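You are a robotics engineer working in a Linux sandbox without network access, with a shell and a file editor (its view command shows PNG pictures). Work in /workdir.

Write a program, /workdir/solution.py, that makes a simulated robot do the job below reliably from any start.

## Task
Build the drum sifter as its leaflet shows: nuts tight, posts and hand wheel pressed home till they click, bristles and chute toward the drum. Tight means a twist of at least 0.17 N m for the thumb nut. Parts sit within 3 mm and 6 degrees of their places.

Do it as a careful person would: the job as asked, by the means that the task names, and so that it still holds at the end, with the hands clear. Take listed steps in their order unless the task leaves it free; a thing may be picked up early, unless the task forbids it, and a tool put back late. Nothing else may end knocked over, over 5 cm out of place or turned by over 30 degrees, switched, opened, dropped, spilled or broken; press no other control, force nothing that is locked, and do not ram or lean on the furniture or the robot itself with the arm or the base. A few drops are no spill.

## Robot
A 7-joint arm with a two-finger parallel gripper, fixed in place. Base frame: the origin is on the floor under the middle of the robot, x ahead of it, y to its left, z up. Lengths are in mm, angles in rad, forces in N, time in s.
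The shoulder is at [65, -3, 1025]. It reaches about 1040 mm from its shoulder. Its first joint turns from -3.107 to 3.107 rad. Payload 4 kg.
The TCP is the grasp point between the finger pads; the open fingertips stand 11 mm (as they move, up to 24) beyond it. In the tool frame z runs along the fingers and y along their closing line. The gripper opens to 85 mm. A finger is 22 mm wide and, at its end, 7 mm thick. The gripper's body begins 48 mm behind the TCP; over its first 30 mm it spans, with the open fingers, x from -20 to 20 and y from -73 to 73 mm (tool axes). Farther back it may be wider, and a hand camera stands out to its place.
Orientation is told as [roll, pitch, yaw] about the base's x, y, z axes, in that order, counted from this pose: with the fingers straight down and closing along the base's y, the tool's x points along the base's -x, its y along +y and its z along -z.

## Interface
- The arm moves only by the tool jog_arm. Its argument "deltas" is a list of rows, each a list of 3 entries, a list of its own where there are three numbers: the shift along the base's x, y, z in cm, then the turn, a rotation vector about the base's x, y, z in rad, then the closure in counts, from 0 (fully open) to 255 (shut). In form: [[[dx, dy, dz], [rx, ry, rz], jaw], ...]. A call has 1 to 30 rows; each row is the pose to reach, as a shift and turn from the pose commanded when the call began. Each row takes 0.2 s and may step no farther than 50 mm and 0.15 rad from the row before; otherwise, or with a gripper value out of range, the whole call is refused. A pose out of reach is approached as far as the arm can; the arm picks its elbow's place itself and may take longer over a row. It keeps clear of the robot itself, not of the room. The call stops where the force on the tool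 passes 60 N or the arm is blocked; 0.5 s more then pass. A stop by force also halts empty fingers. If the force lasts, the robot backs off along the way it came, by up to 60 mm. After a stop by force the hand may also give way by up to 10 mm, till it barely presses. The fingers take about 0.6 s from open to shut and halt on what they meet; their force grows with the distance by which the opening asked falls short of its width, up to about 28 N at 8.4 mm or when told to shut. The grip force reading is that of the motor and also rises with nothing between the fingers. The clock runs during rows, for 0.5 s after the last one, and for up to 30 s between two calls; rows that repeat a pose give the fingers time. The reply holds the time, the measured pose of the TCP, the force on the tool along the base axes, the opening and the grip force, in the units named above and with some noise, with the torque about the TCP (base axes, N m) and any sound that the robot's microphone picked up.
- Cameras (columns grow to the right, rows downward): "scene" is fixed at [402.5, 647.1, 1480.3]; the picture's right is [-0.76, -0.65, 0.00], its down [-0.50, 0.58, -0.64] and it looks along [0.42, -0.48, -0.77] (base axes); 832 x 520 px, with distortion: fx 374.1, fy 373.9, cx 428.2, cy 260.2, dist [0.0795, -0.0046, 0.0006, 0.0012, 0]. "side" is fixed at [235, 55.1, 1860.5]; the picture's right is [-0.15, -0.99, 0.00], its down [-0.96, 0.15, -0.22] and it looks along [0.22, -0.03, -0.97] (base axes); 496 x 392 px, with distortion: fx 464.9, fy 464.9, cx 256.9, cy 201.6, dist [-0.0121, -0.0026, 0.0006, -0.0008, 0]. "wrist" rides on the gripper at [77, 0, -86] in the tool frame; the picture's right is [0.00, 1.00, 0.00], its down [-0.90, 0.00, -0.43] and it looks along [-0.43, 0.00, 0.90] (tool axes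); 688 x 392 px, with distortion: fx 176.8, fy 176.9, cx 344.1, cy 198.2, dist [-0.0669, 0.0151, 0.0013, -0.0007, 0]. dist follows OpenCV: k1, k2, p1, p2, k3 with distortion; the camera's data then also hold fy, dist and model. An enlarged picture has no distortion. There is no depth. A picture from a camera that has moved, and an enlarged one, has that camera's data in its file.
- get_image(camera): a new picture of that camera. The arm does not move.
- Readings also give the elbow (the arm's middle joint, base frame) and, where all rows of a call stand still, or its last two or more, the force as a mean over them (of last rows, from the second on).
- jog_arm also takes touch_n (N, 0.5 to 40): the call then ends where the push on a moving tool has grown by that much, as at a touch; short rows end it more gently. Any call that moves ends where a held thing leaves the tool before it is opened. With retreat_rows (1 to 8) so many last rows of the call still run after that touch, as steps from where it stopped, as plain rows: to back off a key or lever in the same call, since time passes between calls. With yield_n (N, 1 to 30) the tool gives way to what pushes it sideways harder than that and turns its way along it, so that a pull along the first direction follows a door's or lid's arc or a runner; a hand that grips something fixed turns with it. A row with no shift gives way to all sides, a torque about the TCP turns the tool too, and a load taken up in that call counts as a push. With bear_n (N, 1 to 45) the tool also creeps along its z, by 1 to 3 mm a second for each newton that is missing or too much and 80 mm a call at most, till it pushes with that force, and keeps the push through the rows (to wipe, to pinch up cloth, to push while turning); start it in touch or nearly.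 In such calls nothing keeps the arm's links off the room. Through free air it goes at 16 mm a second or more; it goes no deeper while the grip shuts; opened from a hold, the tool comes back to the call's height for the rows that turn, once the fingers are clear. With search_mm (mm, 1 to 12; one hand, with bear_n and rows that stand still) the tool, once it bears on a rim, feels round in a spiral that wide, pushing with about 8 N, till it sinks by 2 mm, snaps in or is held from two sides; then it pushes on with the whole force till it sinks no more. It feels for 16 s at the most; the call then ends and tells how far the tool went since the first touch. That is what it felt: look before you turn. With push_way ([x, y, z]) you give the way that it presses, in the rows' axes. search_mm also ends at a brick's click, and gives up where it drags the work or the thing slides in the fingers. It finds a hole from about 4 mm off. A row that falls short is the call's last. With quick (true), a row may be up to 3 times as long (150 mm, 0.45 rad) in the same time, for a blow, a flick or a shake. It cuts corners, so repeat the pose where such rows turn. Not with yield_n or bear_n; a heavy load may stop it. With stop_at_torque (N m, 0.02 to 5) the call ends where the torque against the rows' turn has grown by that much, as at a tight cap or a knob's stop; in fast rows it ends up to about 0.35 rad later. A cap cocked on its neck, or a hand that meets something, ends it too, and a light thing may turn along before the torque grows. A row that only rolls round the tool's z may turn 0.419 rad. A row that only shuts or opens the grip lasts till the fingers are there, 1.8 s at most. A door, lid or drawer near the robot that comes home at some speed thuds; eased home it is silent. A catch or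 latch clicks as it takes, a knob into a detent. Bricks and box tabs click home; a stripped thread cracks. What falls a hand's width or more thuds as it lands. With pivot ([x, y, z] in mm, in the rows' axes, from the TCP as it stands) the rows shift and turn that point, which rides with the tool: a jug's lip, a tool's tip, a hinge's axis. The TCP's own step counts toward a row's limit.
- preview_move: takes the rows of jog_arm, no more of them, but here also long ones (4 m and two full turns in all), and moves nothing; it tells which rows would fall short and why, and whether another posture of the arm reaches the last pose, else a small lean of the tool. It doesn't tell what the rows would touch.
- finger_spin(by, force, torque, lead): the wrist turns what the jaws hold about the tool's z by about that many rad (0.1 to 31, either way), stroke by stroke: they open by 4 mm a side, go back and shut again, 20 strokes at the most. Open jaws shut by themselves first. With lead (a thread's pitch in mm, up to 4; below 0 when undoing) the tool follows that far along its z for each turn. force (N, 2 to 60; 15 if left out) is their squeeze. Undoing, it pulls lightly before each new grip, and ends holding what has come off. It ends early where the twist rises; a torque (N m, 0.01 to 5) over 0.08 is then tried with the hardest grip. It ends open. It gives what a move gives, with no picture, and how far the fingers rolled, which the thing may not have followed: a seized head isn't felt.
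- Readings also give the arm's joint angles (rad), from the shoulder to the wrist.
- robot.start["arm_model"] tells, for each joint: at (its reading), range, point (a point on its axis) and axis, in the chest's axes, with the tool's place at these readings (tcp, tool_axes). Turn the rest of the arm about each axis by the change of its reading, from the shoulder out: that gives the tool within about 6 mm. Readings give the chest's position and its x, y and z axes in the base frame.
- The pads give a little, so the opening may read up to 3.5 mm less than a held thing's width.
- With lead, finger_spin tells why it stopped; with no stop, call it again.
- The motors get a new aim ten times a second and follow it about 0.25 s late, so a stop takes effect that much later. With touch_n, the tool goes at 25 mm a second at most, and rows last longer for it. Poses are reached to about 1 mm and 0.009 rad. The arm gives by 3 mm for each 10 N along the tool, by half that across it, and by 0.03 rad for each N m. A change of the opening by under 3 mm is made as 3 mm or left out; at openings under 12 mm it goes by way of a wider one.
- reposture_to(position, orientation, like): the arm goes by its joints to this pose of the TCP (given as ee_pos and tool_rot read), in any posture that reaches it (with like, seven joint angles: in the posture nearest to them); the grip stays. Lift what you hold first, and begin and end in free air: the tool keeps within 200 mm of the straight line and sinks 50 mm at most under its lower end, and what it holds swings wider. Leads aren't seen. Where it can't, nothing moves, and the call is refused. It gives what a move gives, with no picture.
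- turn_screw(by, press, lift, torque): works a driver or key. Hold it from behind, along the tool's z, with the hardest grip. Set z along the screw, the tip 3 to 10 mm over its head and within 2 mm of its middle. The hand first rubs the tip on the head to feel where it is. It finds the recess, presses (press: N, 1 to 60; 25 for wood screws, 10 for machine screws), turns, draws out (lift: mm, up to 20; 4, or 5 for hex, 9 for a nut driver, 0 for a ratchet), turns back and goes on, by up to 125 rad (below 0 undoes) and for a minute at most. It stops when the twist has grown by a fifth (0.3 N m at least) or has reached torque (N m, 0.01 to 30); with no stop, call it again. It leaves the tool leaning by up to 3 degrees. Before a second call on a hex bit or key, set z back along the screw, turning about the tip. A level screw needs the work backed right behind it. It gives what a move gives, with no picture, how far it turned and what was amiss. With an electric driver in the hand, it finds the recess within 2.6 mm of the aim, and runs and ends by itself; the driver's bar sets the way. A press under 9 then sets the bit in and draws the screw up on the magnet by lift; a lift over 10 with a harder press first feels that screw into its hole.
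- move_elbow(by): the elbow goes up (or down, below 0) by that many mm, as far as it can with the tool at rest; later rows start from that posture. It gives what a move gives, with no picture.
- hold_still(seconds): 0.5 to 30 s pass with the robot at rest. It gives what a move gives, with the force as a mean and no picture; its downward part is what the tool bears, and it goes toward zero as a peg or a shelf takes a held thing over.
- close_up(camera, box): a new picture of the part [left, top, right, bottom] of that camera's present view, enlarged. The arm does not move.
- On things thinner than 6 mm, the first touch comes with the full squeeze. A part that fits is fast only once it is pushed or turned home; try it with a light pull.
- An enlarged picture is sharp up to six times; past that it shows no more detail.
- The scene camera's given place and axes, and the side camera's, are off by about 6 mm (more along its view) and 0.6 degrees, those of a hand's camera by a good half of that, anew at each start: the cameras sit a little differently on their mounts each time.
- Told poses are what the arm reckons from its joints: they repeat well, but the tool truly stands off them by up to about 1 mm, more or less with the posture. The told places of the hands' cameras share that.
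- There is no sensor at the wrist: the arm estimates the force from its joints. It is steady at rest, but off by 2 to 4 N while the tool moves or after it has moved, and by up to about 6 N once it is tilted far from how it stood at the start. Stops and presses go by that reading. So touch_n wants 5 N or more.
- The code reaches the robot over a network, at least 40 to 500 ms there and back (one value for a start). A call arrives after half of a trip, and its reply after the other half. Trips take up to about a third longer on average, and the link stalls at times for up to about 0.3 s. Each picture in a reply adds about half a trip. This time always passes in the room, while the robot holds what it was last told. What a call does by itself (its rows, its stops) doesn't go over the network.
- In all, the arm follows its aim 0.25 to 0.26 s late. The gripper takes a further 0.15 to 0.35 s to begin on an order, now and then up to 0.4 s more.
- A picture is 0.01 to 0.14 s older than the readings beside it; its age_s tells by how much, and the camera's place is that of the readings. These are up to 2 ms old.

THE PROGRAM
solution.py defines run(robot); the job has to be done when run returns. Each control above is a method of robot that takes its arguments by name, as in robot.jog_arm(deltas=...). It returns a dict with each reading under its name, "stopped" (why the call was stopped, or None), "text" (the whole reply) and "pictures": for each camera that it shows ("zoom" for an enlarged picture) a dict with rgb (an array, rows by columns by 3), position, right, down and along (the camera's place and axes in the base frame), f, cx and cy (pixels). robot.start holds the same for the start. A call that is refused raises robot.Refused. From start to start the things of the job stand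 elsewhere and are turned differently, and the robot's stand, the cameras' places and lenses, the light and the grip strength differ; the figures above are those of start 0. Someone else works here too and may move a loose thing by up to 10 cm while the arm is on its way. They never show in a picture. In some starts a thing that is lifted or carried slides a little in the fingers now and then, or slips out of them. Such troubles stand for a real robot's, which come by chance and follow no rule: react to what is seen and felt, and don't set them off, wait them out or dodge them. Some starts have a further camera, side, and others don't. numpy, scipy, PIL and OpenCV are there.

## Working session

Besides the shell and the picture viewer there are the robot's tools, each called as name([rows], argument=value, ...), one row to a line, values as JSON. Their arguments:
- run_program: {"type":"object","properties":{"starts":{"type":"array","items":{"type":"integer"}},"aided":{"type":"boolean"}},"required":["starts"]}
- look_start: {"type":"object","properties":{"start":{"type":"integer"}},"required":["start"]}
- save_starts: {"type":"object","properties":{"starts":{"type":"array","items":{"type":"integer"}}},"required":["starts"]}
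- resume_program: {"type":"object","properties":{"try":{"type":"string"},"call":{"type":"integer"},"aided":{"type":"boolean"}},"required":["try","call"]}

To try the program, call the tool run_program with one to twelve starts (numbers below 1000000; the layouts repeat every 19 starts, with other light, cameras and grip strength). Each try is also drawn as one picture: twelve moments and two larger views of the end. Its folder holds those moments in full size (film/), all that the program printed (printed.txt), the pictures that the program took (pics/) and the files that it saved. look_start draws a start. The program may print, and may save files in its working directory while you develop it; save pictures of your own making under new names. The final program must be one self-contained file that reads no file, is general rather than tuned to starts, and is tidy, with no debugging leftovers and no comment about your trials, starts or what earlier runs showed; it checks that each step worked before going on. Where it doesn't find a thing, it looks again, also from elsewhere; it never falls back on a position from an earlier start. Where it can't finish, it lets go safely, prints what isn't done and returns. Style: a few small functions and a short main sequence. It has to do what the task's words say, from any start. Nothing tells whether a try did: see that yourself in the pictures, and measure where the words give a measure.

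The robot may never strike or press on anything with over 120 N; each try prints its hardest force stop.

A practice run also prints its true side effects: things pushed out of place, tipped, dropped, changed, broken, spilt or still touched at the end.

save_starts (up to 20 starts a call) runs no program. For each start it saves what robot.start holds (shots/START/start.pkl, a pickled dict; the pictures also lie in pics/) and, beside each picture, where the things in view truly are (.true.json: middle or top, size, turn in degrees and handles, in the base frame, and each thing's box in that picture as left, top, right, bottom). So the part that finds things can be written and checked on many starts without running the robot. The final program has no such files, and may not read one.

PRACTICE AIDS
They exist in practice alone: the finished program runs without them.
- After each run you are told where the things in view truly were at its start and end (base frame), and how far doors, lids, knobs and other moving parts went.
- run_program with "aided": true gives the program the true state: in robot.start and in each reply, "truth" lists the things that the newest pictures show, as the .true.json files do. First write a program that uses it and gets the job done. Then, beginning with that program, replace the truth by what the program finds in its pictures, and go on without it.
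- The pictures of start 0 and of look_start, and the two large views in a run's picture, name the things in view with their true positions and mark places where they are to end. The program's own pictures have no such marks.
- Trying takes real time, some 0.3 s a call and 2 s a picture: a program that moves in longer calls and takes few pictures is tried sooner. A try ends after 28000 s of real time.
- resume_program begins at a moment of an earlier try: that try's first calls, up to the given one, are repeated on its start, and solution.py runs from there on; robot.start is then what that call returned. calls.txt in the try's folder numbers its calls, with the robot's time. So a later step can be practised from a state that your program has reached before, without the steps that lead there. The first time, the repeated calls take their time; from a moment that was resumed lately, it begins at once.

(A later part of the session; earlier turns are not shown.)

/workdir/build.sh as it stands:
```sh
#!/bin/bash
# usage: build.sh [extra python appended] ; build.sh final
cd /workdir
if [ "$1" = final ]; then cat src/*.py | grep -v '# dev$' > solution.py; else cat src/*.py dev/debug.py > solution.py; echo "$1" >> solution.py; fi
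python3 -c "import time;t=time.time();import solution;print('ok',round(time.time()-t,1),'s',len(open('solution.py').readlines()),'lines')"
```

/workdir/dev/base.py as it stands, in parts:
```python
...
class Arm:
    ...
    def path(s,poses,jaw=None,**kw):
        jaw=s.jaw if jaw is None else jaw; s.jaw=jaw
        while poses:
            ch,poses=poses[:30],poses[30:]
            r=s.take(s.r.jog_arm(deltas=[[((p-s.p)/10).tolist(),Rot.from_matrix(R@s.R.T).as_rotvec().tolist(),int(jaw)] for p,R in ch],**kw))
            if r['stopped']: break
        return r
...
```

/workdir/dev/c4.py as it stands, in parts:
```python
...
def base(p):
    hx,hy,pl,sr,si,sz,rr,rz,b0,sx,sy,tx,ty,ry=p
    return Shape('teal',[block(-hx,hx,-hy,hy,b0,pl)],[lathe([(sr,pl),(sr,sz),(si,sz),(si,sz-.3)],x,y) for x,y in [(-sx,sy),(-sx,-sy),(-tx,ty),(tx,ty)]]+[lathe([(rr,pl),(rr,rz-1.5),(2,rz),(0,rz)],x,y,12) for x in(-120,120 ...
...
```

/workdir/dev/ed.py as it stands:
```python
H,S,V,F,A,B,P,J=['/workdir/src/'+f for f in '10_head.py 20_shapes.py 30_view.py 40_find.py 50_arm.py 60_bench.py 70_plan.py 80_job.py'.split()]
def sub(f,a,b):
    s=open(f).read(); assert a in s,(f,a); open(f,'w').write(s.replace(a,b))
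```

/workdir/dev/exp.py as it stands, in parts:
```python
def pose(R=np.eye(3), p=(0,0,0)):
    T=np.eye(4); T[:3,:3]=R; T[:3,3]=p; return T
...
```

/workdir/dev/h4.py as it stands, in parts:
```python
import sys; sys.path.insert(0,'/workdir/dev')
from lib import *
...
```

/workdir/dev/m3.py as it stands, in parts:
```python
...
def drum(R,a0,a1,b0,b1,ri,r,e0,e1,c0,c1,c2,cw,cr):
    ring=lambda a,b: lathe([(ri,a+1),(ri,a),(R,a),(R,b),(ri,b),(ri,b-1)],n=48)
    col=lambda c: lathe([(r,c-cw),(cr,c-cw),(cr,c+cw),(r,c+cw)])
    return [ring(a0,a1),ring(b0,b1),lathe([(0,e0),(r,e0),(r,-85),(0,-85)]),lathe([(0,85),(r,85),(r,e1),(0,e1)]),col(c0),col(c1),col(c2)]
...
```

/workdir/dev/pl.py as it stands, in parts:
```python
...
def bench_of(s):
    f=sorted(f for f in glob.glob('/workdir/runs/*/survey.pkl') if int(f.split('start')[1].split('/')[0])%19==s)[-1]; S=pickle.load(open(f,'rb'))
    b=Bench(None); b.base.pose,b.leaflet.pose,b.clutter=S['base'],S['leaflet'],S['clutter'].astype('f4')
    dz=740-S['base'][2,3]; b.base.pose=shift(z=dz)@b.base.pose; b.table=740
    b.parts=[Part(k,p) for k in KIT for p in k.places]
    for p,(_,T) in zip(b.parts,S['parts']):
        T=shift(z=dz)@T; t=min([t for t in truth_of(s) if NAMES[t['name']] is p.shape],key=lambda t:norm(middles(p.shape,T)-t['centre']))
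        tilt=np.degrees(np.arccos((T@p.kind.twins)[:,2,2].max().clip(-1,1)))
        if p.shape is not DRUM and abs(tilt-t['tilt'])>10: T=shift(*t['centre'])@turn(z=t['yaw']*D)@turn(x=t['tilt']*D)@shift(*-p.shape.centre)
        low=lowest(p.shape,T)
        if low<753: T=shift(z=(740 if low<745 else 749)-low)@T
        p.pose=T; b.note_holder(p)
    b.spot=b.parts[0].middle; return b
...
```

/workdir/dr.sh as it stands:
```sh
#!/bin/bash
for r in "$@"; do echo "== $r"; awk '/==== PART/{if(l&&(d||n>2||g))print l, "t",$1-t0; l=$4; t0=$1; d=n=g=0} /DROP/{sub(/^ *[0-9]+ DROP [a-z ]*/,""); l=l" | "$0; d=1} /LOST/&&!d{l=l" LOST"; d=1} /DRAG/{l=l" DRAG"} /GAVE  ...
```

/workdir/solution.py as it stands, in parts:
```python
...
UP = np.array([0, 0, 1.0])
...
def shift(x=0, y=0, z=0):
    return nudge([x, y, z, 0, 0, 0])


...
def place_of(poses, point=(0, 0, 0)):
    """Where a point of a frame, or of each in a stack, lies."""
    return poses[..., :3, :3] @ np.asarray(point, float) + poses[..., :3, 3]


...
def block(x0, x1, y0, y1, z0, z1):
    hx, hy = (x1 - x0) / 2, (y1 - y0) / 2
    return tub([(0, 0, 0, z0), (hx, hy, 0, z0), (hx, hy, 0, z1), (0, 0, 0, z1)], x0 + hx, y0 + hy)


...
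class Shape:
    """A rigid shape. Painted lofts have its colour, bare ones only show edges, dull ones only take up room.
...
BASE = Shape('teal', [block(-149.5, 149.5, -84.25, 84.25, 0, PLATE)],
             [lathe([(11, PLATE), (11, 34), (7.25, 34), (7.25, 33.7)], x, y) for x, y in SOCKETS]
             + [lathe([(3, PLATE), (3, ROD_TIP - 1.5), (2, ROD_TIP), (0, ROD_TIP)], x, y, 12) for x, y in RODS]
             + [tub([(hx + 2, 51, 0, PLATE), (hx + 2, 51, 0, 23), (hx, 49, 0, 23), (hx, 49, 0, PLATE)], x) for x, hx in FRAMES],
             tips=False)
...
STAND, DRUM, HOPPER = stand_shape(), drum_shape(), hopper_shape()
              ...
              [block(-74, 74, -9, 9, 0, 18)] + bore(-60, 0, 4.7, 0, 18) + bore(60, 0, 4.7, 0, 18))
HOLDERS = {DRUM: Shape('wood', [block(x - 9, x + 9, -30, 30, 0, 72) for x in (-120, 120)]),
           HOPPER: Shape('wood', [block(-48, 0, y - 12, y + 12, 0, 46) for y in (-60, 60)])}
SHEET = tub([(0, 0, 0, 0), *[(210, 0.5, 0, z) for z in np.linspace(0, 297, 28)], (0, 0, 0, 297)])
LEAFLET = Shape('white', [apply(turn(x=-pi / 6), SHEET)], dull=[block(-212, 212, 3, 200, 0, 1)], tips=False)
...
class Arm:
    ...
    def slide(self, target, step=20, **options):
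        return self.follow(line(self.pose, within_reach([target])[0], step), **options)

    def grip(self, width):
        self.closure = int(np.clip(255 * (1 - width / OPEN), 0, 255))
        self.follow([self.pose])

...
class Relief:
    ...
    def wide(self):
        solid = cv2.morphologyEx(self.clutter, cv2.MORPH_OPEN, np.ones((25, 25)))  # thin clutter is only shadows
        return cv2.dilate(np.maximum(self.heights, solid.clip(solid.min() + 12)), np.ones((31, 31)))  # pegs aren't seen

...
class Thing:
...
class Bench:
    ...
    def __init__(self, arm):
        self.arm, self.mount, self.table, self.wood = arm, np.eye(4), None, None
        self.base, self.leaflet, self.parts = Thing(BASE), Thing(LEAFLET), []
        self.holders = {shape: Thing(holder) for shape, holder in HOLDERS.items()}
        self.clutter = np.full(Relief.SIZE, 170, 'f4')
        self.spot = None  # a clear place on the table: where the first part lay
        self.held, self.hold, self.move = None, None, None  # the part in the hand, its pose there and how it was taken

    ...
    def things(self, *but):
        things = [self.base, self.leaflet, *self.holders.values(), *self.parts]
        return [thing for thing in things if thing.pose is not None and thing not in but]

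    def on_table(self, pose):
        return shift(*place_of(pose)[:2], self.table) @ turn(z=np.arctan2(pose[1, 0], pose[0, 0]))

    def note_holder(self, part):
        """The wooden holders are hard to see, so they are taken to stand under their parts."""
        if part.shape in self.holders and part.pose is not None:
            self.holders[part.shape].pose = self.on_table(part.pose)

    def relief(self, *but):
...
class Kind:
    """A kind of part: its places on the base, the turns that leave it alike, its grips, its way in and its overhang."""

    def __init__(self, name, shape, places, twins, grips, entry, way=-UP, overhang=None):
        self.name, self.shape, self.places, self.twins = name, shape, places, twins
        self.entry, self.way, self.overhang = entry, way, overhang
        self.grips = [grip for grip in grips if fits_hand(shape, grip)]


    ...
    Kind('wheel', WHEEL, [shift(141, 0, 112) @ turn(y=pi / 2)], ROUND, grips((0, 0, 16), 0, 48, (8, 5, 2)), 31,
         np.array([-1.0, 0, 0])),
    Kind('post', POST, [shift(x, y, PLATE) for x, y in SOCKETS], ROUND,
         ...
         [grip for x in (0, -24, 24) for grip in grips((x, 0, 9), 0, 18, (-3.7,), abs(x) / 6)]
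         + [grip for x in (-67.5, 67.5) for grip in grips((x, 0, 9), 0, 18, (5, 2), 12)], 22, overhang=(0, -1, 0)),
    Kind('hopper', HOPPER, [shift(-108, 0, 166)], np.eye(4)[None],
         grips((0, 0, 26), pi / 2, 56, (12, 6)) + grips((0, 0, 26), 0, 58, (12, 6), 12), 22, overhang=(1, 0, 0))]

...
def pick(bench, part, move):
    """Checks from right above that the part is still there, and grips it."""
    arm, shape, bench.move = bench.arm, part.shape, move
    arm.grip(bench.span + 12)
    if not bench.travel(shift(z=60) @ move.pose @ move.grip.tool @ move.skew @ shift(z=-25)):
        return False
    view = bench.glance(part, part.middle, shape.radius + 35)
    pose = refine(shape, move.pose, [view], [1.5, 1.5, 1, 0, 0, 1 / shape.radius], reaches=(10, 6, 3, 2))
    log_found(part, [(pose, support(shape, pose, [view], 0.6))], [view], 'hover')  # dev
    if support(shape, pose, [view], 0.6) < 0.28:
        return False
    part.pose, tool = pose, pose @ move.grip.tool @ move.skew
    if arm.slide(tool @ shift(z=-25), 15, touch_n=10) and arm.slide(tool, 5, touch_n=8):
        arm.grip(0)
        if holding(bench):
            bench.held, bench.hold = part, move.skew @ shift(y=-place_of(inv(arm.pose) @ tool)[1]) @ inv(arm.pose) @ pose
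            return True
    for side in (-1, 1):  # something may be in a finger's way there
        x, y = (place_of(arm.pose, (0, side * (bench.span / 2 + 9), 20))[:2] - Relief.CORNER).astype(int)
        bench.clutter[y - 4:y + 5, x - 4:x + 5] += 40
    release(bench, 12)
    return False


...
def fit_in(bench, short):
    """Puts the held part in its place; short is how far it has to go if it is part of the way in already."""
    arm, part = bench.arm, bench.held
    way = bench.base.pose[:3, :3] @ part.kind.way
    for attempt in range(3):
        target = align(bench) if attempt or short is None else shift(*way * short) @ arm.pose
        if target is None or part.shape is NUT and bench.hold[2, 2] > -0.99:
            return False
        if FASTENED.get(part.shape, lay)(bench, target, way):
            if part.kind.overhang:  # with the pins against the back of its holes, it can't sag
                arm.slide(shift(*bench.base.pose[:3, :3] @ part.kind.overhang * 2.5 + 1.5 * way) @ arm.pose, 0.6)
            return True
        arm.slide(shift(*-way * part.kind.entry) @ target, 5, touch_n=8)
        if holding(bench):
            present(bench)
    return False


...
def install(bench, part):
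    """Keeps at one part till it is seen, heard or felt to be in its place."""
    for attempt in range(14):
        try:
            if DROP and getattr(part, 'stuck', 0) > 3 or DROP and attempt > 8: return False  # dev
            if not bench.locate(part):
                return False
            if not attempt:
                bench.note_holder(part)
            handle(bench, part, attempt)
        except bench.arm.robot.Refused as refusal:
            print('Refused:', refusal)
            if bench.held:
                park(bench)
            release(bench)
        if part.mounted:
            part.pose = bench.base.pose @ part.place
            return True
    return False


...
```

```bash
cd /workdir && python3 - <<'E'
import sys; sys.path.insert(0,'/workdir/dev')
from ed import *
sub(S,"""HOLDERS = {DRUM: Shape('wood', [block(x - 9, x + 9, -30, 30, 0, 72) for x in (-120, 120)]),
           HOPPER: Shape('wood', [block(-48, 0, y - 12, y + 12, 0, 46) for y in (-60, 60)])}
""","""CRADLE = Shape('wood', [block(x - 9, x + 9, -30, 30, 0, 72) for x in (-120, 120)])
""")
sub(B,"""        solid = cv2.morphologyEx(self.clutter, cv2.MORPH_OPEN, np.ones((25, 25)))  # thin clutter is only shadows
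        return cv2.dilate(np.maximum(self.heights, solid.clip(solid.min() + 12)), np.ones((31, 31)))  # pegs aren't seen""",
"""        \"\"\"Thin clutter is only shadows, but low wooden holders may stand anywhere unseen.\"\"\"
        solid = cv2.morphologyEx(self.clutter, cv2.MORPH_OPEN, np.ones((25, 25)))
        return cv2.dilate(np.maximum(self.heights, solid.clip(solid.min() + 22)), np.ones((31, 31)))""")
sub(B,"""        self.base, self.leaflet, self.parts = Thing(BASE), Thing(LEAFLET), []
        self.holders = {shape: Thing(holder) for shape, holder in HOLDERS.items()}
""","""        self.base, self.leaflet, self.cradle, self.parts = Thing(BASE), Thing(LEAFLET), Thing(CRADLE), []
""")
sub(B,"""        things = [self.base, self.leaflet, *self.holders.values(), *self.parts]
""","""        things = [self.base, self.leaflet, self.cradle, *self.parts]
""")
sub(B,"""    def note_holder(self, part):
        \"\"\"The wooden holders are hard to see, so they are taken to stand under their parts.\"\"\"
        if part.shape in self.holders and part.pose is not None:
            self.holders[part.shape].pose = self.on_table(part.pose)
""","""    def note_cradle(self, part):
        \"\"\"The drum's wooden cradle is hard to see, so it is taken to stand under the drum.\"\"\"
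        if part.shape is DRUM and part.pose is not None:
            self.cradle.pose = self.on_table(part.pose)
""")
sub(J,"bench.note_holder(","bench.note_cradle(")
sub('/workdir/dev/pl.py',"note_holder","note_cradle")
sub(J,"""    if arm.slide(tool @ shift(z=-25), 15, touch_n=10) and arm.slide(tool, 5, touch_n=8):
        arm.grip(0)
""","""    arrived = arm.slide(tool @ shift(z=-25), 15, touch_n=10) and arm.slide(tool, 5, touch_n=8)
    if arrived or norm(place_of(arm.pose) - place_of(tool)) < 3:
        arm.grip(0)
""")
sub(P,"""the turns that leave it alike, its grips, its way in and its overhang.\"\"\"

    def __init__(self, name, shape, places, twins, grips, entry, way=-UP, overhang=None):""","""the turns that leave it alike, its grips and its way in.

    The last nudge centres the drum's axle, or sets the holes of an overhanging part against its pins so that it can't sag.
    \"\"\"

    def __init__(self, name, shape, places, twins, grips, entry, way=(0, 0, -1), last_nudge=None):""")
sub(P,"self.entry, self.way, self.overhang = entry, way, overhang","self.entry, self.way, self.last_nudge = entry, np.array(way), last_nudge")
sub(P,"         np.array([-1.0, 0, 0])),","         way=(-1, 0, 0), last_nudge=(1.5, 0, 0)),")
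sub(P,"overhang=(0, -1, 0)","last_nudge=(0, -2.5, -1.5)")
sub(P,"overhang=(1, 0, 0)","last_nudge=(2.5, 0, -1.5)")
sub(J,"""            if part.kind.overhang:  # with the pins against the back of its holes, it can't sag
                arm.slide(shift(*bench.base.pose[:3, :3] @ part.kind.overhang * 2.5 + 1.5 * way) @ arm.pose, 0.6)
""","""            if part.kind.last_nudge:
                arm.slide(shift(*bench.base.pose[:3, :3] @ part.kind.last_nudge) @ arm.pose, 0.6)
""")
E
./build.sh "DROP={'stand':.8,'nut':.5,'post':.5,'keeper':.3,'wheel':.4,'drum':.3}"; grep -n "^ONLY\|^DROP" solution.py
```

```text
ok 2.4 s 1564 lines
1519:ONLY = {}
1543:DROP, FAILED, _RNG = 0, set(), np.random.default_rng()
1564:DROP={'stand':.8,'nut':.5,'post':.5,'keeper':.3,'wheel':.4,'drum':.3}
```

run_program(starts=[58,59,61,63,64,65,68,69])

```text
start 58: the program ran to its end; ended at 2335 s after 807 calls; force stops 0; side effects: none; picture: runs/030_start58/film.png
truly, at the start (base frame, mm): long catch pan middle [360.0, 275.0, 755.0], turned -90.0 degrees; short catch pan middle [371.0, 136.0, 755.0], turned -178.0 degrees; drum stand middle [555.0, 555.0, 799.0], turned -90.0 degrees; axle keeper middle [643.0, 657.0, 746.0], turned -109.0 degrees; drum stand middle [555.0, 505.0, 799.0], turned -90.0 degrees; axle keeper middle [535.0, 647.0, 746.0], turned 139.0 degrees; mesh drum middle [356.0, -77.0, 802.0], turned 180.0 degrees; drum brush middle [457.0, -55.0, 756.0], turned 92.0 degrees; feed hopper middle [330.0, 437.0, 787.0], turned 8.0 degrees; thumb nut middle [396.0, 383.0, 750.0], turned 157.0 degrees; thumb nut middle [423.0, 457.0, 756.0], turned 36.0 degrees; thumb nut middle [737.0, 504.0, 747.0], turned -140.0 degrees; thumb nut middle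 [486.0, 442.0, 756.0], turned -122.0 degrees; hand wheel middle [715.0, -75.0, 752.0], turned 180.0 degrees; metal post middle [608.0, -5.0, 824.0], turned -90.0 degrees; metal post middle [608.0, -55.0, 824.0], turned -90.0 degrees
truly, at the end (base frame, mm): long catch pan middle [524.0, 231.0, 773.0], turned -90.0 degrees; short catch pan middle [525.0, 125.0, 773.0], turned -90.0 degrees; drum stand middle [526.0, 315.0, 808.0], turned -90.0 degrees; axle keeper middle [525.0, 316.0, 864.0], turned 90.0 degrees; drum stand middle [526.0, 75.0, 808.0], turned -90.0 degrees; axle keeper middle [524.0, 75.0, 864.0], turned 90.0 degrees; mesh drum middle [526.0, 185.0, 852.0], turned 180.0 degrees; drum brush middle [579.0, 195.0, 905.0], turned -90.0 degrees; feed hopper middle [524.0, 302.0, 907.0], turned -90.0 degrees; thumb nut middle [552.0, 75.0, 877.0], turned 44.0 degrees; thumb nut middle [498.0, 315.0, 877.0], turned 15.0 degrees; thumb nut middle [498.0, 75.0, 877.0], turned 136.0 degrees; thumb nut middle [552.0, 315.0, 877.0], turned -143.0 degrees; hand wheel middle [525.0, 42.0, 852.0], turned 0.0 degrees; metal post middle [593.0, 255.0, 833.0], turned -150.0 degrees; metal post middle [593.0, 135.0, 833.0], turned -100.0 degrees
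robot s 2335 real 2635

start 59: the program did not end by itself; ended at 117 s after 68 calls; force stops 0; side effects: none; picture: runs/030_start59/film.png
truly, at the start (base frame, mm): long catch pan middle [173.0, 364.0, 755.0], turned -148.0 degrees; short catch pan middle [298.0, 292.0, 755.0], turned -39.0 degrees; drum stand middle [141.0, 714.0, 799.0], turned -45.0 degrees; axle keeper middle [224.0, 809.0, 746.0], turned -109.0 degrees; drum stand middle [177.0, 679.0, 799.0], turned -45.0 degrees; axle keeper middle [327.0, 766.0, 746.0], turned 85.0 degrees; mesh drum middle [436.0, 102.0, 802.0], turned -144.0 degrees; drum brush middle [626.0, 161.0, 758.0], turned 163.0 degrees; feed hopper middle [67.0, 480.0, 787.0], turned 44.0 degrees; thumb nut middle [26.0, 725.0, 747.0], turned 150.0 degrees; thumb nut middle [119.0, 562.0, 756.0], turned 111.0 degrees; thumb nut middle [-30.0, 583.0, 747.0], turned 3.0 degrees; thumb nut middle [204.0, 252.0, 747.0], turned 165.0 degrees; hand wheel middle [738.0, 388.0, 752.0], turned 168.0 degrees; metal post middle [552.0, 338.0, 824.0], turned -43.0 degrees; metal post middle [589.0, 304.0, 824.0], turned -43.0 degrees
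truly, at the end (base frame, mm): long catch pan middle [173.0, 364.0, 755.0], turned -148.0 degrees; short catch pan middle [298.0, 292.0, 755.0], turned -39.0 degrees; drum stand middle [141.0, 714.0, 799.0], turned -45.0 degrees; axle keeper middle [224.0, 809.0, 746.0], turned -109.0 degrees; drum stand middle [177.0, 679.0, 799.0], turned -45.0 degrees; axle keeper middle [327.0, 766.0, 746.0], turned 85.0 degrees; mesh drum middle [436.0, 102.0, 802.0], turned -144.0 degrees; drum brush middle [626.0, 161.0, 758.0], turned 163.0 degrees; feed hopper middle [67.0, 480.0, 787.0], turned 44.0 degrees; thumb nut middle [26.0, 725.0, 747.0], turned 150.0 degrees; thumb nut middle [119.0, 562.0, 756.0], turned 111.0 degrees; thumb nut middle [-30.0, 583.0, 747.0], turned 3.0 degrees; thumb nut middle [204.0, 252.0, 747.0], turned 165.0 degrees; hand wheel middle [738.0, 388.0, 752.0], turned 168.0 degrees; metal post middle [552.0, 338.0, 824.0], turned -43.0 degrees; metal post middle [589.0, 304.0, 824.0], turned -43.0 degrees

start 61: the program ran to its end; ended at 2572 s after 876 calls; force stops 0; side effects: none; picture: runs/030_start61/film.png
truly, at the start (base frame, mm): long catch pan middle [404.0, 204.0, 755.0], turned -89.0 degrees; short catch pan middle [389.0, 82.0, 755.0], turned -89.0 degrees; drum stand middle [606.0, 488.0, 799.0], turned -93.0 degrees; axle keeper middle [710.0, 462.0, 746.0], turned -157.0 degrees; drum stand middle [604.0, 439.0, 799.0], turned -93.0 degrees; axle keeper middle [487.0, 380.0, 755.0], turned 171.0 degrees; mesh drum middle [375.0, -143.0, 802.0], turned -179.0 degrees; drum brush middle [552.0, -101.0, 758.0], turned -90.0 degrees; feed hopper middle [375.0, 431.0, 787.0], turned 14.0 degrees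; thumb nut middle [457.0, 532.0, 751.0], turned 28.0 degrees; thumb nut middle [549.0, 394.0, 756.0], turned -128.0 degrees; thumb nut middle [526.0, 452.0, 756.0], turned -27.0 degrees; thumb nut middle [625.0, 552.0, 747.0], turned -124.0 degrees; hand wheel middle [820.0, -162.0, 752.0], turned 172.0 degrees; metal post middle [658.0, -49.0, 824.0], turned -90.0 degrees; metal post middle [658.0, -99.0, 824.0], turned -90.0 degrees
truly, at the end (base frame, mm): long catch pan middle [576.0, 182.0, 774.0], turned -89.0 degrees; short catch pan middle [574.0, 76.0, 773.0], turned 90.0 degrees; drum stand middle [576.0, 266.0, 808.0], turned -90.0 degrees; axle keeper middle [575.0, 266.0, 864.0], turned -90.0 degrees; drum stand middle [574.0, 25.0, 808.0], turned -90.0 degrees; axle keeper middle [574.0, 25.0, 864.0], turned 90.0 degrees; mesh drum middle [576.0, 135.0, 852.0], turned 180.0 degrees; drum brush middle [552.0, -101.0, 758.0], turned -90.0 degrees; feed hopper middle [375.0, 431.0, 787.0], turned 14.0 degrees; thumb nut middle [602.0, 25.0, 877.0], turned 123.0 degrees; thumb nut middle [602.0, 265.0, 877.0], turned -157.0 degrees; thumb nut middle [548.0, 265.0, 877.0], turned -50.0 degrees; thumb nut middle [548.0, 25.0, 877.0], turned 132.0 degrees; hand wheel middle [405.0, 204.0, 753.0], turned -60.0 degrees; metal post middle [643.0, 85.0, 833.0], turned -53.0 degrees; metal post middle [515.0, 265.0, 833.0], turned -144.0 degrees
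Not done: the wheel and all after it.
Not done: the post and all after it.
robot s 2572 real 3089

start 63: the program ran to its end; ended at 2121 s after 780 calls; force stops 0; side effects: none; picture: runs/030_start63/film.png
truly, at the start (base frame, mm): long catch pan middle [350.0, 176.0, 755.0], turned -97.0 degrees; short catch pan middle [346.0, 42.0, 755.0], turned -98.0 degrees; drum stand middle [555.0, 455.0, 799.0], turned -90.0 degrees; axle keeper middle [390.0, 526.0, 746.0], turned -90.0 degrees; drum stand middle [555.0, 405.0, 799.0], turned -90.0 degrees; axle keeper middle [440.0, 298.0, 755.0], turned 2.0 degrees; mesh drum middle [310.0, -184.0, 802.0], turned -179.0 degrees; drum brush middle [510.0, -152.0, 758.0], turned -88.0 degrees; feed hopper middle [278.0, 364.0, 763.0], turned -65.0 degrees; thumb nut middle [655.0, 351.0, 747.0], turned -143.0 degrees; thumb nut middle [641.0, 222.0, 747.0], turned 70.0 degrees; thumb nut middle [687.0, 402.0, 747.0], turned -128.0 degrees; thumb nut middle [337.0, 481.0, 747.0], turned -166.0 degrees; hand wheel middle [451.0, -276.0, 752.0], turned 143.0 degrees; metal post middle [614.0, -98.0, 824.0], turned -88.0 degrees; metal post middle [616.0, -148.0, 824.0], turned -88.0 degrees
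truly, at the end (base frame, mm): long catch pan middle [526.0, 130.0, 773.0], turned -90.0 degrees; short catch pan middle [526.0, 26.0, 773.0], turned 90.0 degrees; drum stand middle [526.0, -25.0, 808.0], turned -90.0 degrees; axle keeper middle [525.0, 215.0, 864.0], turned -90.0 degrees; drum stand middle [525.0, 215.0, 808.0], turned -90.0 degrees; axle keeper middle [525.0, -25.0, 864.0], turned -89.0 degrees; mesh drum middle [525.0, 84.0, 852.0], turned -180.0 degrees; drum brush middle [509.0, -152.0, 758.0], turned -88.0 degrees; feed hopper middle [278.0, 364.0, 763.0], turned -65.0 degrees; thumb nut middle [552.0, 215.0, 877.0], turned -165.0 degrees; thumb nut middle [498.0, -25.0, 877.0], turned -3.0 degrees; thumb nut middle [552.0, -25.0, 877.0], turned -107.0 degrees; thumb nut middle [498.0, 215.0, 877.0], turned -163.0 degrees; hand wheel middle [526.0, -58.0, 852.0], turned 0.0 degrees; metal post middle [593.0, 35.0, 833.0], turned -60.0 degrees; metal post middle [649.0, 200.0, 798.0], turned -5.0 degrees
Not done: the post and all after it.
robot s 2121 real 2486

start 64: the program ran to its end; ended at 1994 s after 700 calls; force stops 0; side effects: none; picture: runs/030_start64/film.png
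truly, at the start (base frame, mm): long catch pan middle [364.0, 189.0, 755.0], turned -86.0 degrees; short catch pan middle [317.0, 34.0, 755.0], turned 120.0 degrees; drum stand middle [555.0, 455.0, 799.0], turned -90.0 degrees; axle keeper middle [447.0, 396.0, 755.0], turned -85.0 degrees; drum stand middle [555.0, 405.0, 799.0], turned -90.0 degrees; axle keeper middle [409.0, 529.0, 746.0], turned -119.0 degrees; mesh drum middle [349.0, -195.0, 802.0], turned 178.0 degrees; drum brush middle [716.0, -340.0, 749.0], turned 169.0 degrees; feed hopper middle [302.0, 356.0, 762.0], turned 2.0 degrees; thumb nut middle [510.0, 297.0, 756.0], turned 170.0 degrees; thumb nut middle [698.0, 351.0, 747.0], turned 1.0 degrees; thumb nut middle [641.0, 334.0, 747.0], turned -133.0 degrees; thumb nut middle [644.0, 32.0, 747.0], turned 113.0 degrees; hand wheel middle [760.0, -195.0, 752.0], turned 165.0 degrees; metal post middle [608.0, -105.0, 824.0], turned -90.0 degrees; metal post middle [608.0, -155.0, 824.0], turned -90.0 degrees
truly, at the end (base frame, mm): long catch pan middle [526.0, 132.0, 773.0], turned 90.0 degrees; short catch pan middle [524.0, 24.0, 773.0], turned -90.0 degrees; drum stand middle [525.0, -25.0, 808.0], turned -90.0 degrees; axle keeper middle [525.0, 215.0, 864.0], turned -90.0 degrees; drum stand middle [524.0, 215.0, 808.0], turned -90.0 degrees; axle keeper middle [525.0, -25.0, 864.0], turned 90.0 degrees; mesh drum middle [525.0, 84.0, 852.0], turned -180.0 degrees; drum brush middle [579.0, 95.0, 905.0], turned -90.0 degrees; feed hopper middle [525.0, 202.0, 907.0], turned -90.0 degrees; thumb nut middle [498.0, -25.0, 877.0], turned 129.0 degrees; thumb nut middle [498.0, 215.0, 877.0], turned -21.0 degrees; thumb nut middle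 [552.0, 215.0, 877.0], turned -88.0 degrees; thumb nut middle [552.0, -25.0, 877.0], turned 89.0 degrees; hand wheel middle [525.0, -58.0, 852.0], turned 0.0 degrees; metal post middle [593.0, 35.0, 833.0], turned 9.0 degrees; metal post middle [585.0, 215.0, 833.0], turned -31.0 degrees
robot s 1994 real 2343

start 65: the program ran to its end; ended at 1329 s after 598 calls; force stops 0; side effects: none; picture: runs/030_start65/film.png
truly, at the start (base frame, mm): long catch pan middle [333.0, 160.0, 755.0], turned -89.0 degrees; short catch pan middle [326.0, 42.0, 755.0], turned -79.0 degrees; drum stand middle [555.0, 455.0, 799.0], turned -90.0 degrees; axle keeper middle [695.0, 438.0, 746.0], turned -12.0 degrees; drum stand middle [555.0, 405.0, 799.0], turned -90.0 degrees; axle keeper middle [574.0, 262.0, 749.0], turned 81.0 degrees; mesh drum middle [309.0, -181.0, 802.0], turned -179.0 degrees; drum brush middle [757.0, -236.0, 749.0], turned 166.0 degrees; feed hopper middle [317.0, 392.0, 787.0], turned 5.0 degrees; thumb nut middle [334.0, 527.0, 747.0], turned 140.0 degrees; thumb nut middle [421.0, 427.0, 756.0], turned 110.0 degrees; thumb nut middle [664.0, 507.0, 747.0], turned 1.0 degrees; thumb nut middle [570.0, 322.0, 756.0], turned -148.0 degrees; hand wheel middle [544.0, -114.0, 761.0], turned 54.0 degrees; metal post middle [606.0, -104.0, 824.0], turned -92.0 degrees; metal post middle [605.0, -154.0, 824.0], turned -92.0 degrees
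truly, at the end (base frame, mm): long catch pan middle [526.0, 130.0, 774.0], turned -90.0 degrees; short catch pan middle [526.0, 25.0, 773.0], turned 90.0 degrees; drum stand middle [507.0, -8.0, 838.0], turned -90.0 degrees; axle keeper middle [695.0, 438.0, 746.0], turned -12.0 degrees; drum stand middle [525.0, 215.0, 808.0], turned -90.0 degrees; axle keeper middle [583.0, 268.0, 749.0], turned 61.0 degrees; mesh drum middle [309.0, -181.0, 802.0], turned -179.0 degrees; drum brush middle [757.0, -236.0, 749.0], turned 166.0 degrees; feed hopper middle [317.0, 392.0, 787.0], turned 5.0 degrees; thumb nut middle [334.0, 527.0, 747.0], turned 140.0 degrees; thumb nut middle [421.0, 427.0, 756.0], turned 110.0 degrees; thumb nut middle [664.0, 507.0, 747.0], turned 1.0 degrees; thumb nut middle [570.0, 322.0, 756.0], turned -149.0 degrees; hand wheel middle [544.0, -114.0, 761.0], turned 54.0 degrees; metal post middle [593.0, 155.0, 833.0], turned -82.0 degrees; metal post middle [622.0, 113.0, 747.0], turned -179.0 degrees
Not done: the stand and all after it.
Not done: the post and all after it.
robot s 1328 real 1503

start 68: the program ran to its end; ended at 1238 s after 619 calls; force stops 0; side effects: none; picture: runs/030_start68/film.png
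truly, at the start (base frame, mm): long catch pan middle [387.0, 159.0, 755.0], turned 3.0 degrees; short catch pan middle [402.0, -3.0, 755.0], turned -80.0 degrees; drum stand middle [605.0, 405.0, 799.0], turned -90.0 degrees; axle keeper middle [563.0, 512.0, 746.0], turned -70.0 degrees; drum stand middle [605.0, 355.0, 799.0], turned -90.0 degrees; axle keeper middle [756.0, 380.0, 746.0], turned 114.0 degrees; mesh drum middle [390.0, -231.0, 802.0], turned 172.0 degrees; drum brush middle [544.0, -203.0, 758.0], turned -90.0 degrees; feed hopper middle [387.0, 305.0, 787.0], turned 0.0 degrees; thumb nut middle [384.0, 449.0, 747.0], turned 159.0 degrees; thumb nut middle [448.0, 322.0, 747.0], turned 114.0 degrees; thumb nut middle [320.0, 277.0, 747.0], turned -35.0 degrees; thumb nut middle [477.0, 444.0, 751.0], turned 7.0 degrees; hand wheel middle [760.0, -364.0, 752.0], turned -48.0 degrees; metal post middle [650.0, -152.0, 824.0], turned -90.0 degrees; metal post middle [650.0, -202.0, 824.0], turned -90.0 degrees
truly, at the end (base frame, mm): long catch pan middle [575.0, 80.0, 773.0], turned -89.0 degrees; short catch pan middle [576.0, -24.0, 774.0], turned 90.0 degrees; drum stand middle [575.0, 165.0, 808.0], turned -90.0 degrees; axle keeper middle [563.0, 509.0, 746.0], turned -69.0 degrees; drum stand middle [575.0, -75.0, 808.0], turned -89.0 degrees; axle keeper middle [392.0, 165.0, 746.0], turned 63.0 degrees; mesh drum middle [575.0, 33.0, 852.0], turned -180.0 degrees; drum brush middle [629.0, 44.0, 905.0], turned -90.0 degrees; feed hopper middle [574.0, 152.0, 907.0], turned -90.0 degrees; thumb nut middle [384.0, 449.0, 747.0], turned 159.0 degrees; thumb nut middle [448.0, 322.0, 747.0], turned 114.0 degrees; thumb nut middle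 [320.0, 277.0, 747.0], turned -35.0 degrees; thumb nut middle [477.0, 444.0, 751.0], turned 7.0 degrees; hand wheel middle [760.0, -364.0, 752.0], turned -48.0 degrees; metal post middle [635.0, 165.0, 833.0], turned -39.0 degrees; metal post middle [515.0, 165.0, 833.0], turned 34.0 degrees
Not done: the keeper and all after it.
Not done: the keeper and all after it.
robot s 1238 real 1422

start 69: the program ran to its end; ended at 2270 s after 839 calls; force stops 0; side effects: none; picture: runs/030_start69/film.png
truly, at the start (base frame, mm): long catch pan middle [350.0, 228.0, 755.0], turned -11.0 degrees; short catch pan middle [346.0, 91.0, 755.0], turned -105.0 degrees; drum stand middle [541.0, 519.0, 799.0], turned -85.0 degrees; axle keeper middle [588.0, 354.0, 755.0], turned 83.0 degrees; drum stand middle [546.0, 469.0, 799.0], turned -85.0 degrees; axle keeper middle [446.0, 383.0, 755.0], turned 74.0 degrees; mesh drum middle [341.0, -132.0, 802.0], turned -172.0 degrees; drum brush middle [483.0, -100.0, 758.0], turned -91.0 degrees; feed hopper middle [332.0, 444.0, 787.0], turned -8.0 degrees; thumb nut middle [722.0, 429.0, 747.0], turned -152.0 degrees; thumb nut middle [508.0, 588.0, 747.0], turned 6.0 degrees; thumb nut middle [665.0, 381.0, 747.0], turned -77.0 degrees; thumb nut middle [395.0, 611.0, 747.0], turned -164.0 degrees; hand wheel middle [464.0, -261.0, 752.0], turned 175.0 degrees; metal post middle [590.0, -52.0, 824.0], turned -91.0 degrees; metal post middle [589.0, -102.0, 824.0], turned -91.0 degrees
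truly, at the end (base frame, mm): long catch pan middle [526.0, 180.0, 773.0], turned 90.0 degrees; short catch pan middle [526.0, 75.0, 773.0], turned 90.0 degrees; drum stand middle [526.0, 265.0, 808.0], turned -90.0 degrees; axle keeper middle [526.0, 265.0, 864.0], turned 90.0 degrees; drum stand middle [526.0, 25.0, 808.0], turned -90.0 degrees; axle keeper middle [524.0, 25.0, 864.0], turned 90.0 degrees; mesh drum middle [525.0, 134.0, 852.0], turned 0.0 degrees; drum brush middle [483.0, -100.0, 758.0], turned -91.0 degrees; thumb nut middle [528.0, 462.0, 756.0], turned -130.0 degrees; thumb nut middle [552.0, 265.0, 877.0], turned -115.0 degrees; thumb nut middle [498.0, 25.0, 877.0], turned -91.0 degrees; thumb nut middle [498.0, 265.0, 877.0], turned 164.0 degrees; hand wheel middle [525.0, -9.0, 852.0], turned 180.0 degrees; metal post middle [587.0, 144.0, 810.0], turned -116.0 degrees; metal post middle [593.0, 205.0, 833.0], turned -172.0 degrees; metal post middle [585.0, 265.0, 833.0], turned -110.0 degrees
Not done: the nut and all after it.
Not done: the post and all after it.
robot s 2270 real 2472
```

```bash
cd /workdir; free -m; cat runs/030_start59/printed.txt | tail; tail -12 runs/030_start59/log.txt | cut -c1-200; tail -3 runs/030_start59/calls.txt; ls -la runs/030_start59 | head -20; cat /sys/fs/cgroup/memory.max /sys/fs/cgroup/memory.events 2>/dev/null; ./dr.sh 030_start58 030_start61 030_start63 030_start64 030_start65 030_start68 030_start69
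```

```text
               total        used        free      shared  buff/cache   available
Mem:            3984         391        2753          13        1090        3592
Swap:              0           0           0
   86   . _dropping/travel [417.9, 396.4, 971.9] F [0.7, -0.1, -0.1] w 85.2 q [0.0, 0.2, 1.3, 1.3] 
   92   . _dropping/travel [452.8, 380.7, 985.6] F [-0.1, 0.0, 0.1] w 85.2 q [0.2, -0.6, 1.5, 0.4] 
   96   . _dropping/travel [302.2, 352.1, 1017.0] F [0.1, 1.7, 0.2] w 85.2 q [0.3, -0.9, 0.8, -0.6] 
  103   . _dropping/travel [274.8, 426.2, 985.6] F [0.2, 0.3, 0.1] w 85.2 q [-0.1, 0.4, 1.1, 1.1] 
  105   . _dropping/travel [268.7, 438.5, 978.8] F [1.0, 1.0, -0.4] w 85.2 q [-0.2, 0.6, 1.1, 1.4] 
  111   . _dropping/travel [316.7, 515.9, 984.7] F [0.1, -0.6, -1.3] w 85.2 q [0.3, 0.2, 1.7, -0.4] 
  116   . _dropping/travel [452.0, 364.0, 979.3] F [0.6, 0.4, 0.2] w 85.2 q [0.3, -0.7, 1.5, -1.0] 
  116 fine <4.5 -1.8 -2.9 | 0.005 -0.001 -0.001> <375.9 439.2 739.0 | 0.000 -0.000 -0.788>
  116 support 0.693
  116 found base pads [0.38] <452.0 364.0 979.3 | -2.659 1.093 0.672> moved  pics [0]
  116 found drum None [0.55] <430.1 112.0 801.0 | -0.000 -0.000 -0.936> moved  pics []
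  116 found long pan None [0.61] <174.0 364.4 739.1 | -0.000 -0.000 0.564> moved  pics []
66 116.5 s jog_arm
67 116.7 s close_up
68 116.9 s close_up
total 15176
drwxr-xr-x   4 agent agent     4096 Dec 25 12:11 .
drwxr-xr-x 112 agent agent     4096 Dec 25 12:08 ..
-rw-r--r--   1 agent agent 12923778 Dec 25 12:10 calib.pkl
-rw-r--r--   1 agent agent     1264 Jan  1  1970 calls.txt
-rw-r--r--   1 agent agent    65750 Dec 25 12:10 d000.jpg
drwxr-xr-x   2 agent agent     4096 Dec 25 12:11 film
-rw-r--r--   1 agent agent  1621298 Jan  1  1970 film.png
-rw-r--r--   1 agent agent     4514 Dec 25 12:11 log.txt
drwxr-xr-x   2 agent agent     4096 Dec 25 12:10 pics
-rw-r--r--   1 agent agent        0 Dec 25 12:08 printed.txt
-rw-r--r--   1 agent agent    83745 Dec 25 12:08 solution.py
-rw-r--r--   1 agent agent   803833 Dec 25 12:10 v000.pkl
== 030_start58
stand p1 | 8/36 at [-230.6, 55.9] h 50.3 p0 t 98
stand p1 | 14/20 at [-171.7, 5.9] h 142 p0 t 92
keeper p1010 p64 p5 t 110
nut p1060 p14 | 20/25 at [-82.1, -177.1] h 50.9 p3 t 250
nut p1060 p33 | 7/18 at [-77.9, -189.5] h 50.3 p3150 p382 p2070 p249 p1070 p44 p0 t 387
post p2 | 14/28 at [127.3, 115.7] h 68.8 p1030 p1010 p1010 p1010 p1010 p1010 p1010 p1010 p1010 p1010 p1010 p1010 p1010 p1010 p1010 p1010 p1010 p1010 p1010 p1010 p456 DRAG
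hopper p1
== 030_start61
stand p1 | 19/29 at [38.0, -132.2] h 58.5 p0 t 91
keeper p97 p23 p5 LOST p32 t 118
nut p13 | 2/16 at [-313.8, -54.3] h 50 p13 p13 t 291
nut p80 p9 p0 t 250
nut p3040 p85 p0 t 270
wheel p22 | 9/30 at [420.5, 79.3] h 123 p25 GAVEUP t 469
post p2 | 6/25 at [255.1, 121.8] h 90.8 p1020 p1140 p1420 p1210 p2040 p1330 p2040 p2090 p2090 p2090 p2090 p1120 p2090 p2090 p1340 p2090 p2090 p2040 p1130 p2090 p2090 p209
post p2 | 1/28 at [244.9, 82.6] h 70 p2 t 130
post p2
== 030_start63
stand p0 | 19/35 at [-121.9, -114.2] h 62 p0 t 94
stand p0 | 14/18 at [-120.0, 0.0] h 171 p2 t 89
nut p2 | 7/20 at [-281.2, -80.2] h 50 p2 t 250
nut p81 p8 p1 t 266
wheel p15 | 12/27 at [331.2, -65.5] h 55.6 p13 t 81
post p2 | 18/21 at [-120.0, 60.0] h 70.3 p1030 p48 p1020 p1010 GAVEUP t 324
post p2
== 030_start64
stand p0 | 22/31 at [55.5, -109.0] h 86.5 p0 t 96
drum p4 p9 | 13/21 at [113.8, 2.6] h 165 p3 t 134
keeper p14 | 2/16 at [-275.8, -75.3] h 50 p14 t 75
nut p4 | 10/15 at [-147.4, 24.5] h 170 p1080 p27 p1 t 276
post p2 | 2/38 at [257.1, 58.8] h 58.3 p2 t 91
post p2 | 20/23 at [-60.0, 68.0] h 63.2 p4 t 63
hopper p15
== 030_start65
stand p0 | 27/32 at [102.2, -17.5] h 170 GAVEUP t 292
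stand p0 | 15/19 at [-120.0, 0.0] h 170 p29 t 143
post p0 | 10/21 at [55.2, 107.6] h 50 GAVEUP t 309
post p0 LOST p19 t 104
post p0
== 030_start68
stand p0 | 8/24 at [-157.7, 93.4] h 62 p1 t 107
stand p0 | 18/20 at [-120.0, 0.0] h 169 t 43
keeper p21 p28 p36 p36 p37 p36 p36 p37 p37 GAVEUP t 206
keeper p23 | 15/20 at [-148.1, 5.4] h 170 p1120 p69 p9 p12 p23 p31 p33 p36 p37 GAVEUP t 239
post p1 | 1/28 at [244.2, 76.8] h 88.8 p1 t 84
hopper p1
== 030_start69
stand p0 | 17/29 at [-30.1, -124.4] h 78 p1 t 101
stand p1 | 14/16 at [-120.0, -0.0] h 169 t 46
drum p4 | 1/19 at [278.6, -183.8] h 99.7 p6 t 87
nut p10 | 7/21 at [-362.2, -56.1] h 54 p12 t 251
nut p81 p18 p4 t 273
nut p90 p21 | 10/26 at [-282.4, -36.7] h 77.9 p4110 p277 p4110 p276 p4110 p288 p4110 p290 p4110 p289 p4110 p293 p4110 p286 p4110 p295 GAVEUP t 296
post p2 | 21/27 at [-86.5, -100.6] h 78 p98 p114 p108 p122 t 121
post p2 | 12/15 at [60.0, 68.0] h 63.5 GAVEUP
```

```bash
cd /workdir; ls; wc -l src/*.py; ./sm.sh 030_start68; ls runs | tail -20
```

```text
build.sh
dev
dr.sh
lg.sh
pics
runs
shots
sm.sh
solution.py
src
start0
sv
tt.py
   72 src/10_head.py
  148 src/20_shapes.py
  179 src/30_view.py
  172 src/40_find.py
  152 src/50_arm.py
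  311 src/60_bench.py
  131 src/70_plan.py
  309 src/80_job.py
 1474 total
== 030_start68  1238 real 1422 cpu 222 MB 738 | Not done: the keeper and all after it. Not done: the keeper and all after it. robot s 1238 real 1422 
 nut0.29 | 121 long: @ s1 [1.2 0.5 0.02] | 198 short: @ s2 [1.0 1.2 0.00] | 253 stand: @ LOST @ s111 feel s0 [2.1 -0.5 0.01] | 360 stand: @ LOST [1.9 -2.2 0.00] | 403 drum: @ H3/3 s2 [2.5 -0.5 0.01] | 454 keeper: @ @ p29 @ p37 @ p36 @ p37 @ p36 @ p36 @ p38 @ p38 | 660 keeper: @ LOST @ p1120 p70 PARK s3 @ @ @ @ p31 @ p34 @ p36 @ p37 | 899 post: @ s1 snap | 948 post: @ LOST @ trk s16 feel s1 snap | 1032 post: @ s1 snap | 1080 post: @ s2 snap | 1129 brush: @ trk trk s1 [0.8 -0.6 0.01] | 1178 hopper: @ s0 [0.2 1.1 0.00]
027_start105
027_start107
028_start108
028_start111
028_start112
028_start113
029_start57
029_start60
029_start62
029_start66
029_start67
029_start71
030_start58
030_start59
030_start61
030_start63
030_start64
030_start65
030_start68
030_start69
```

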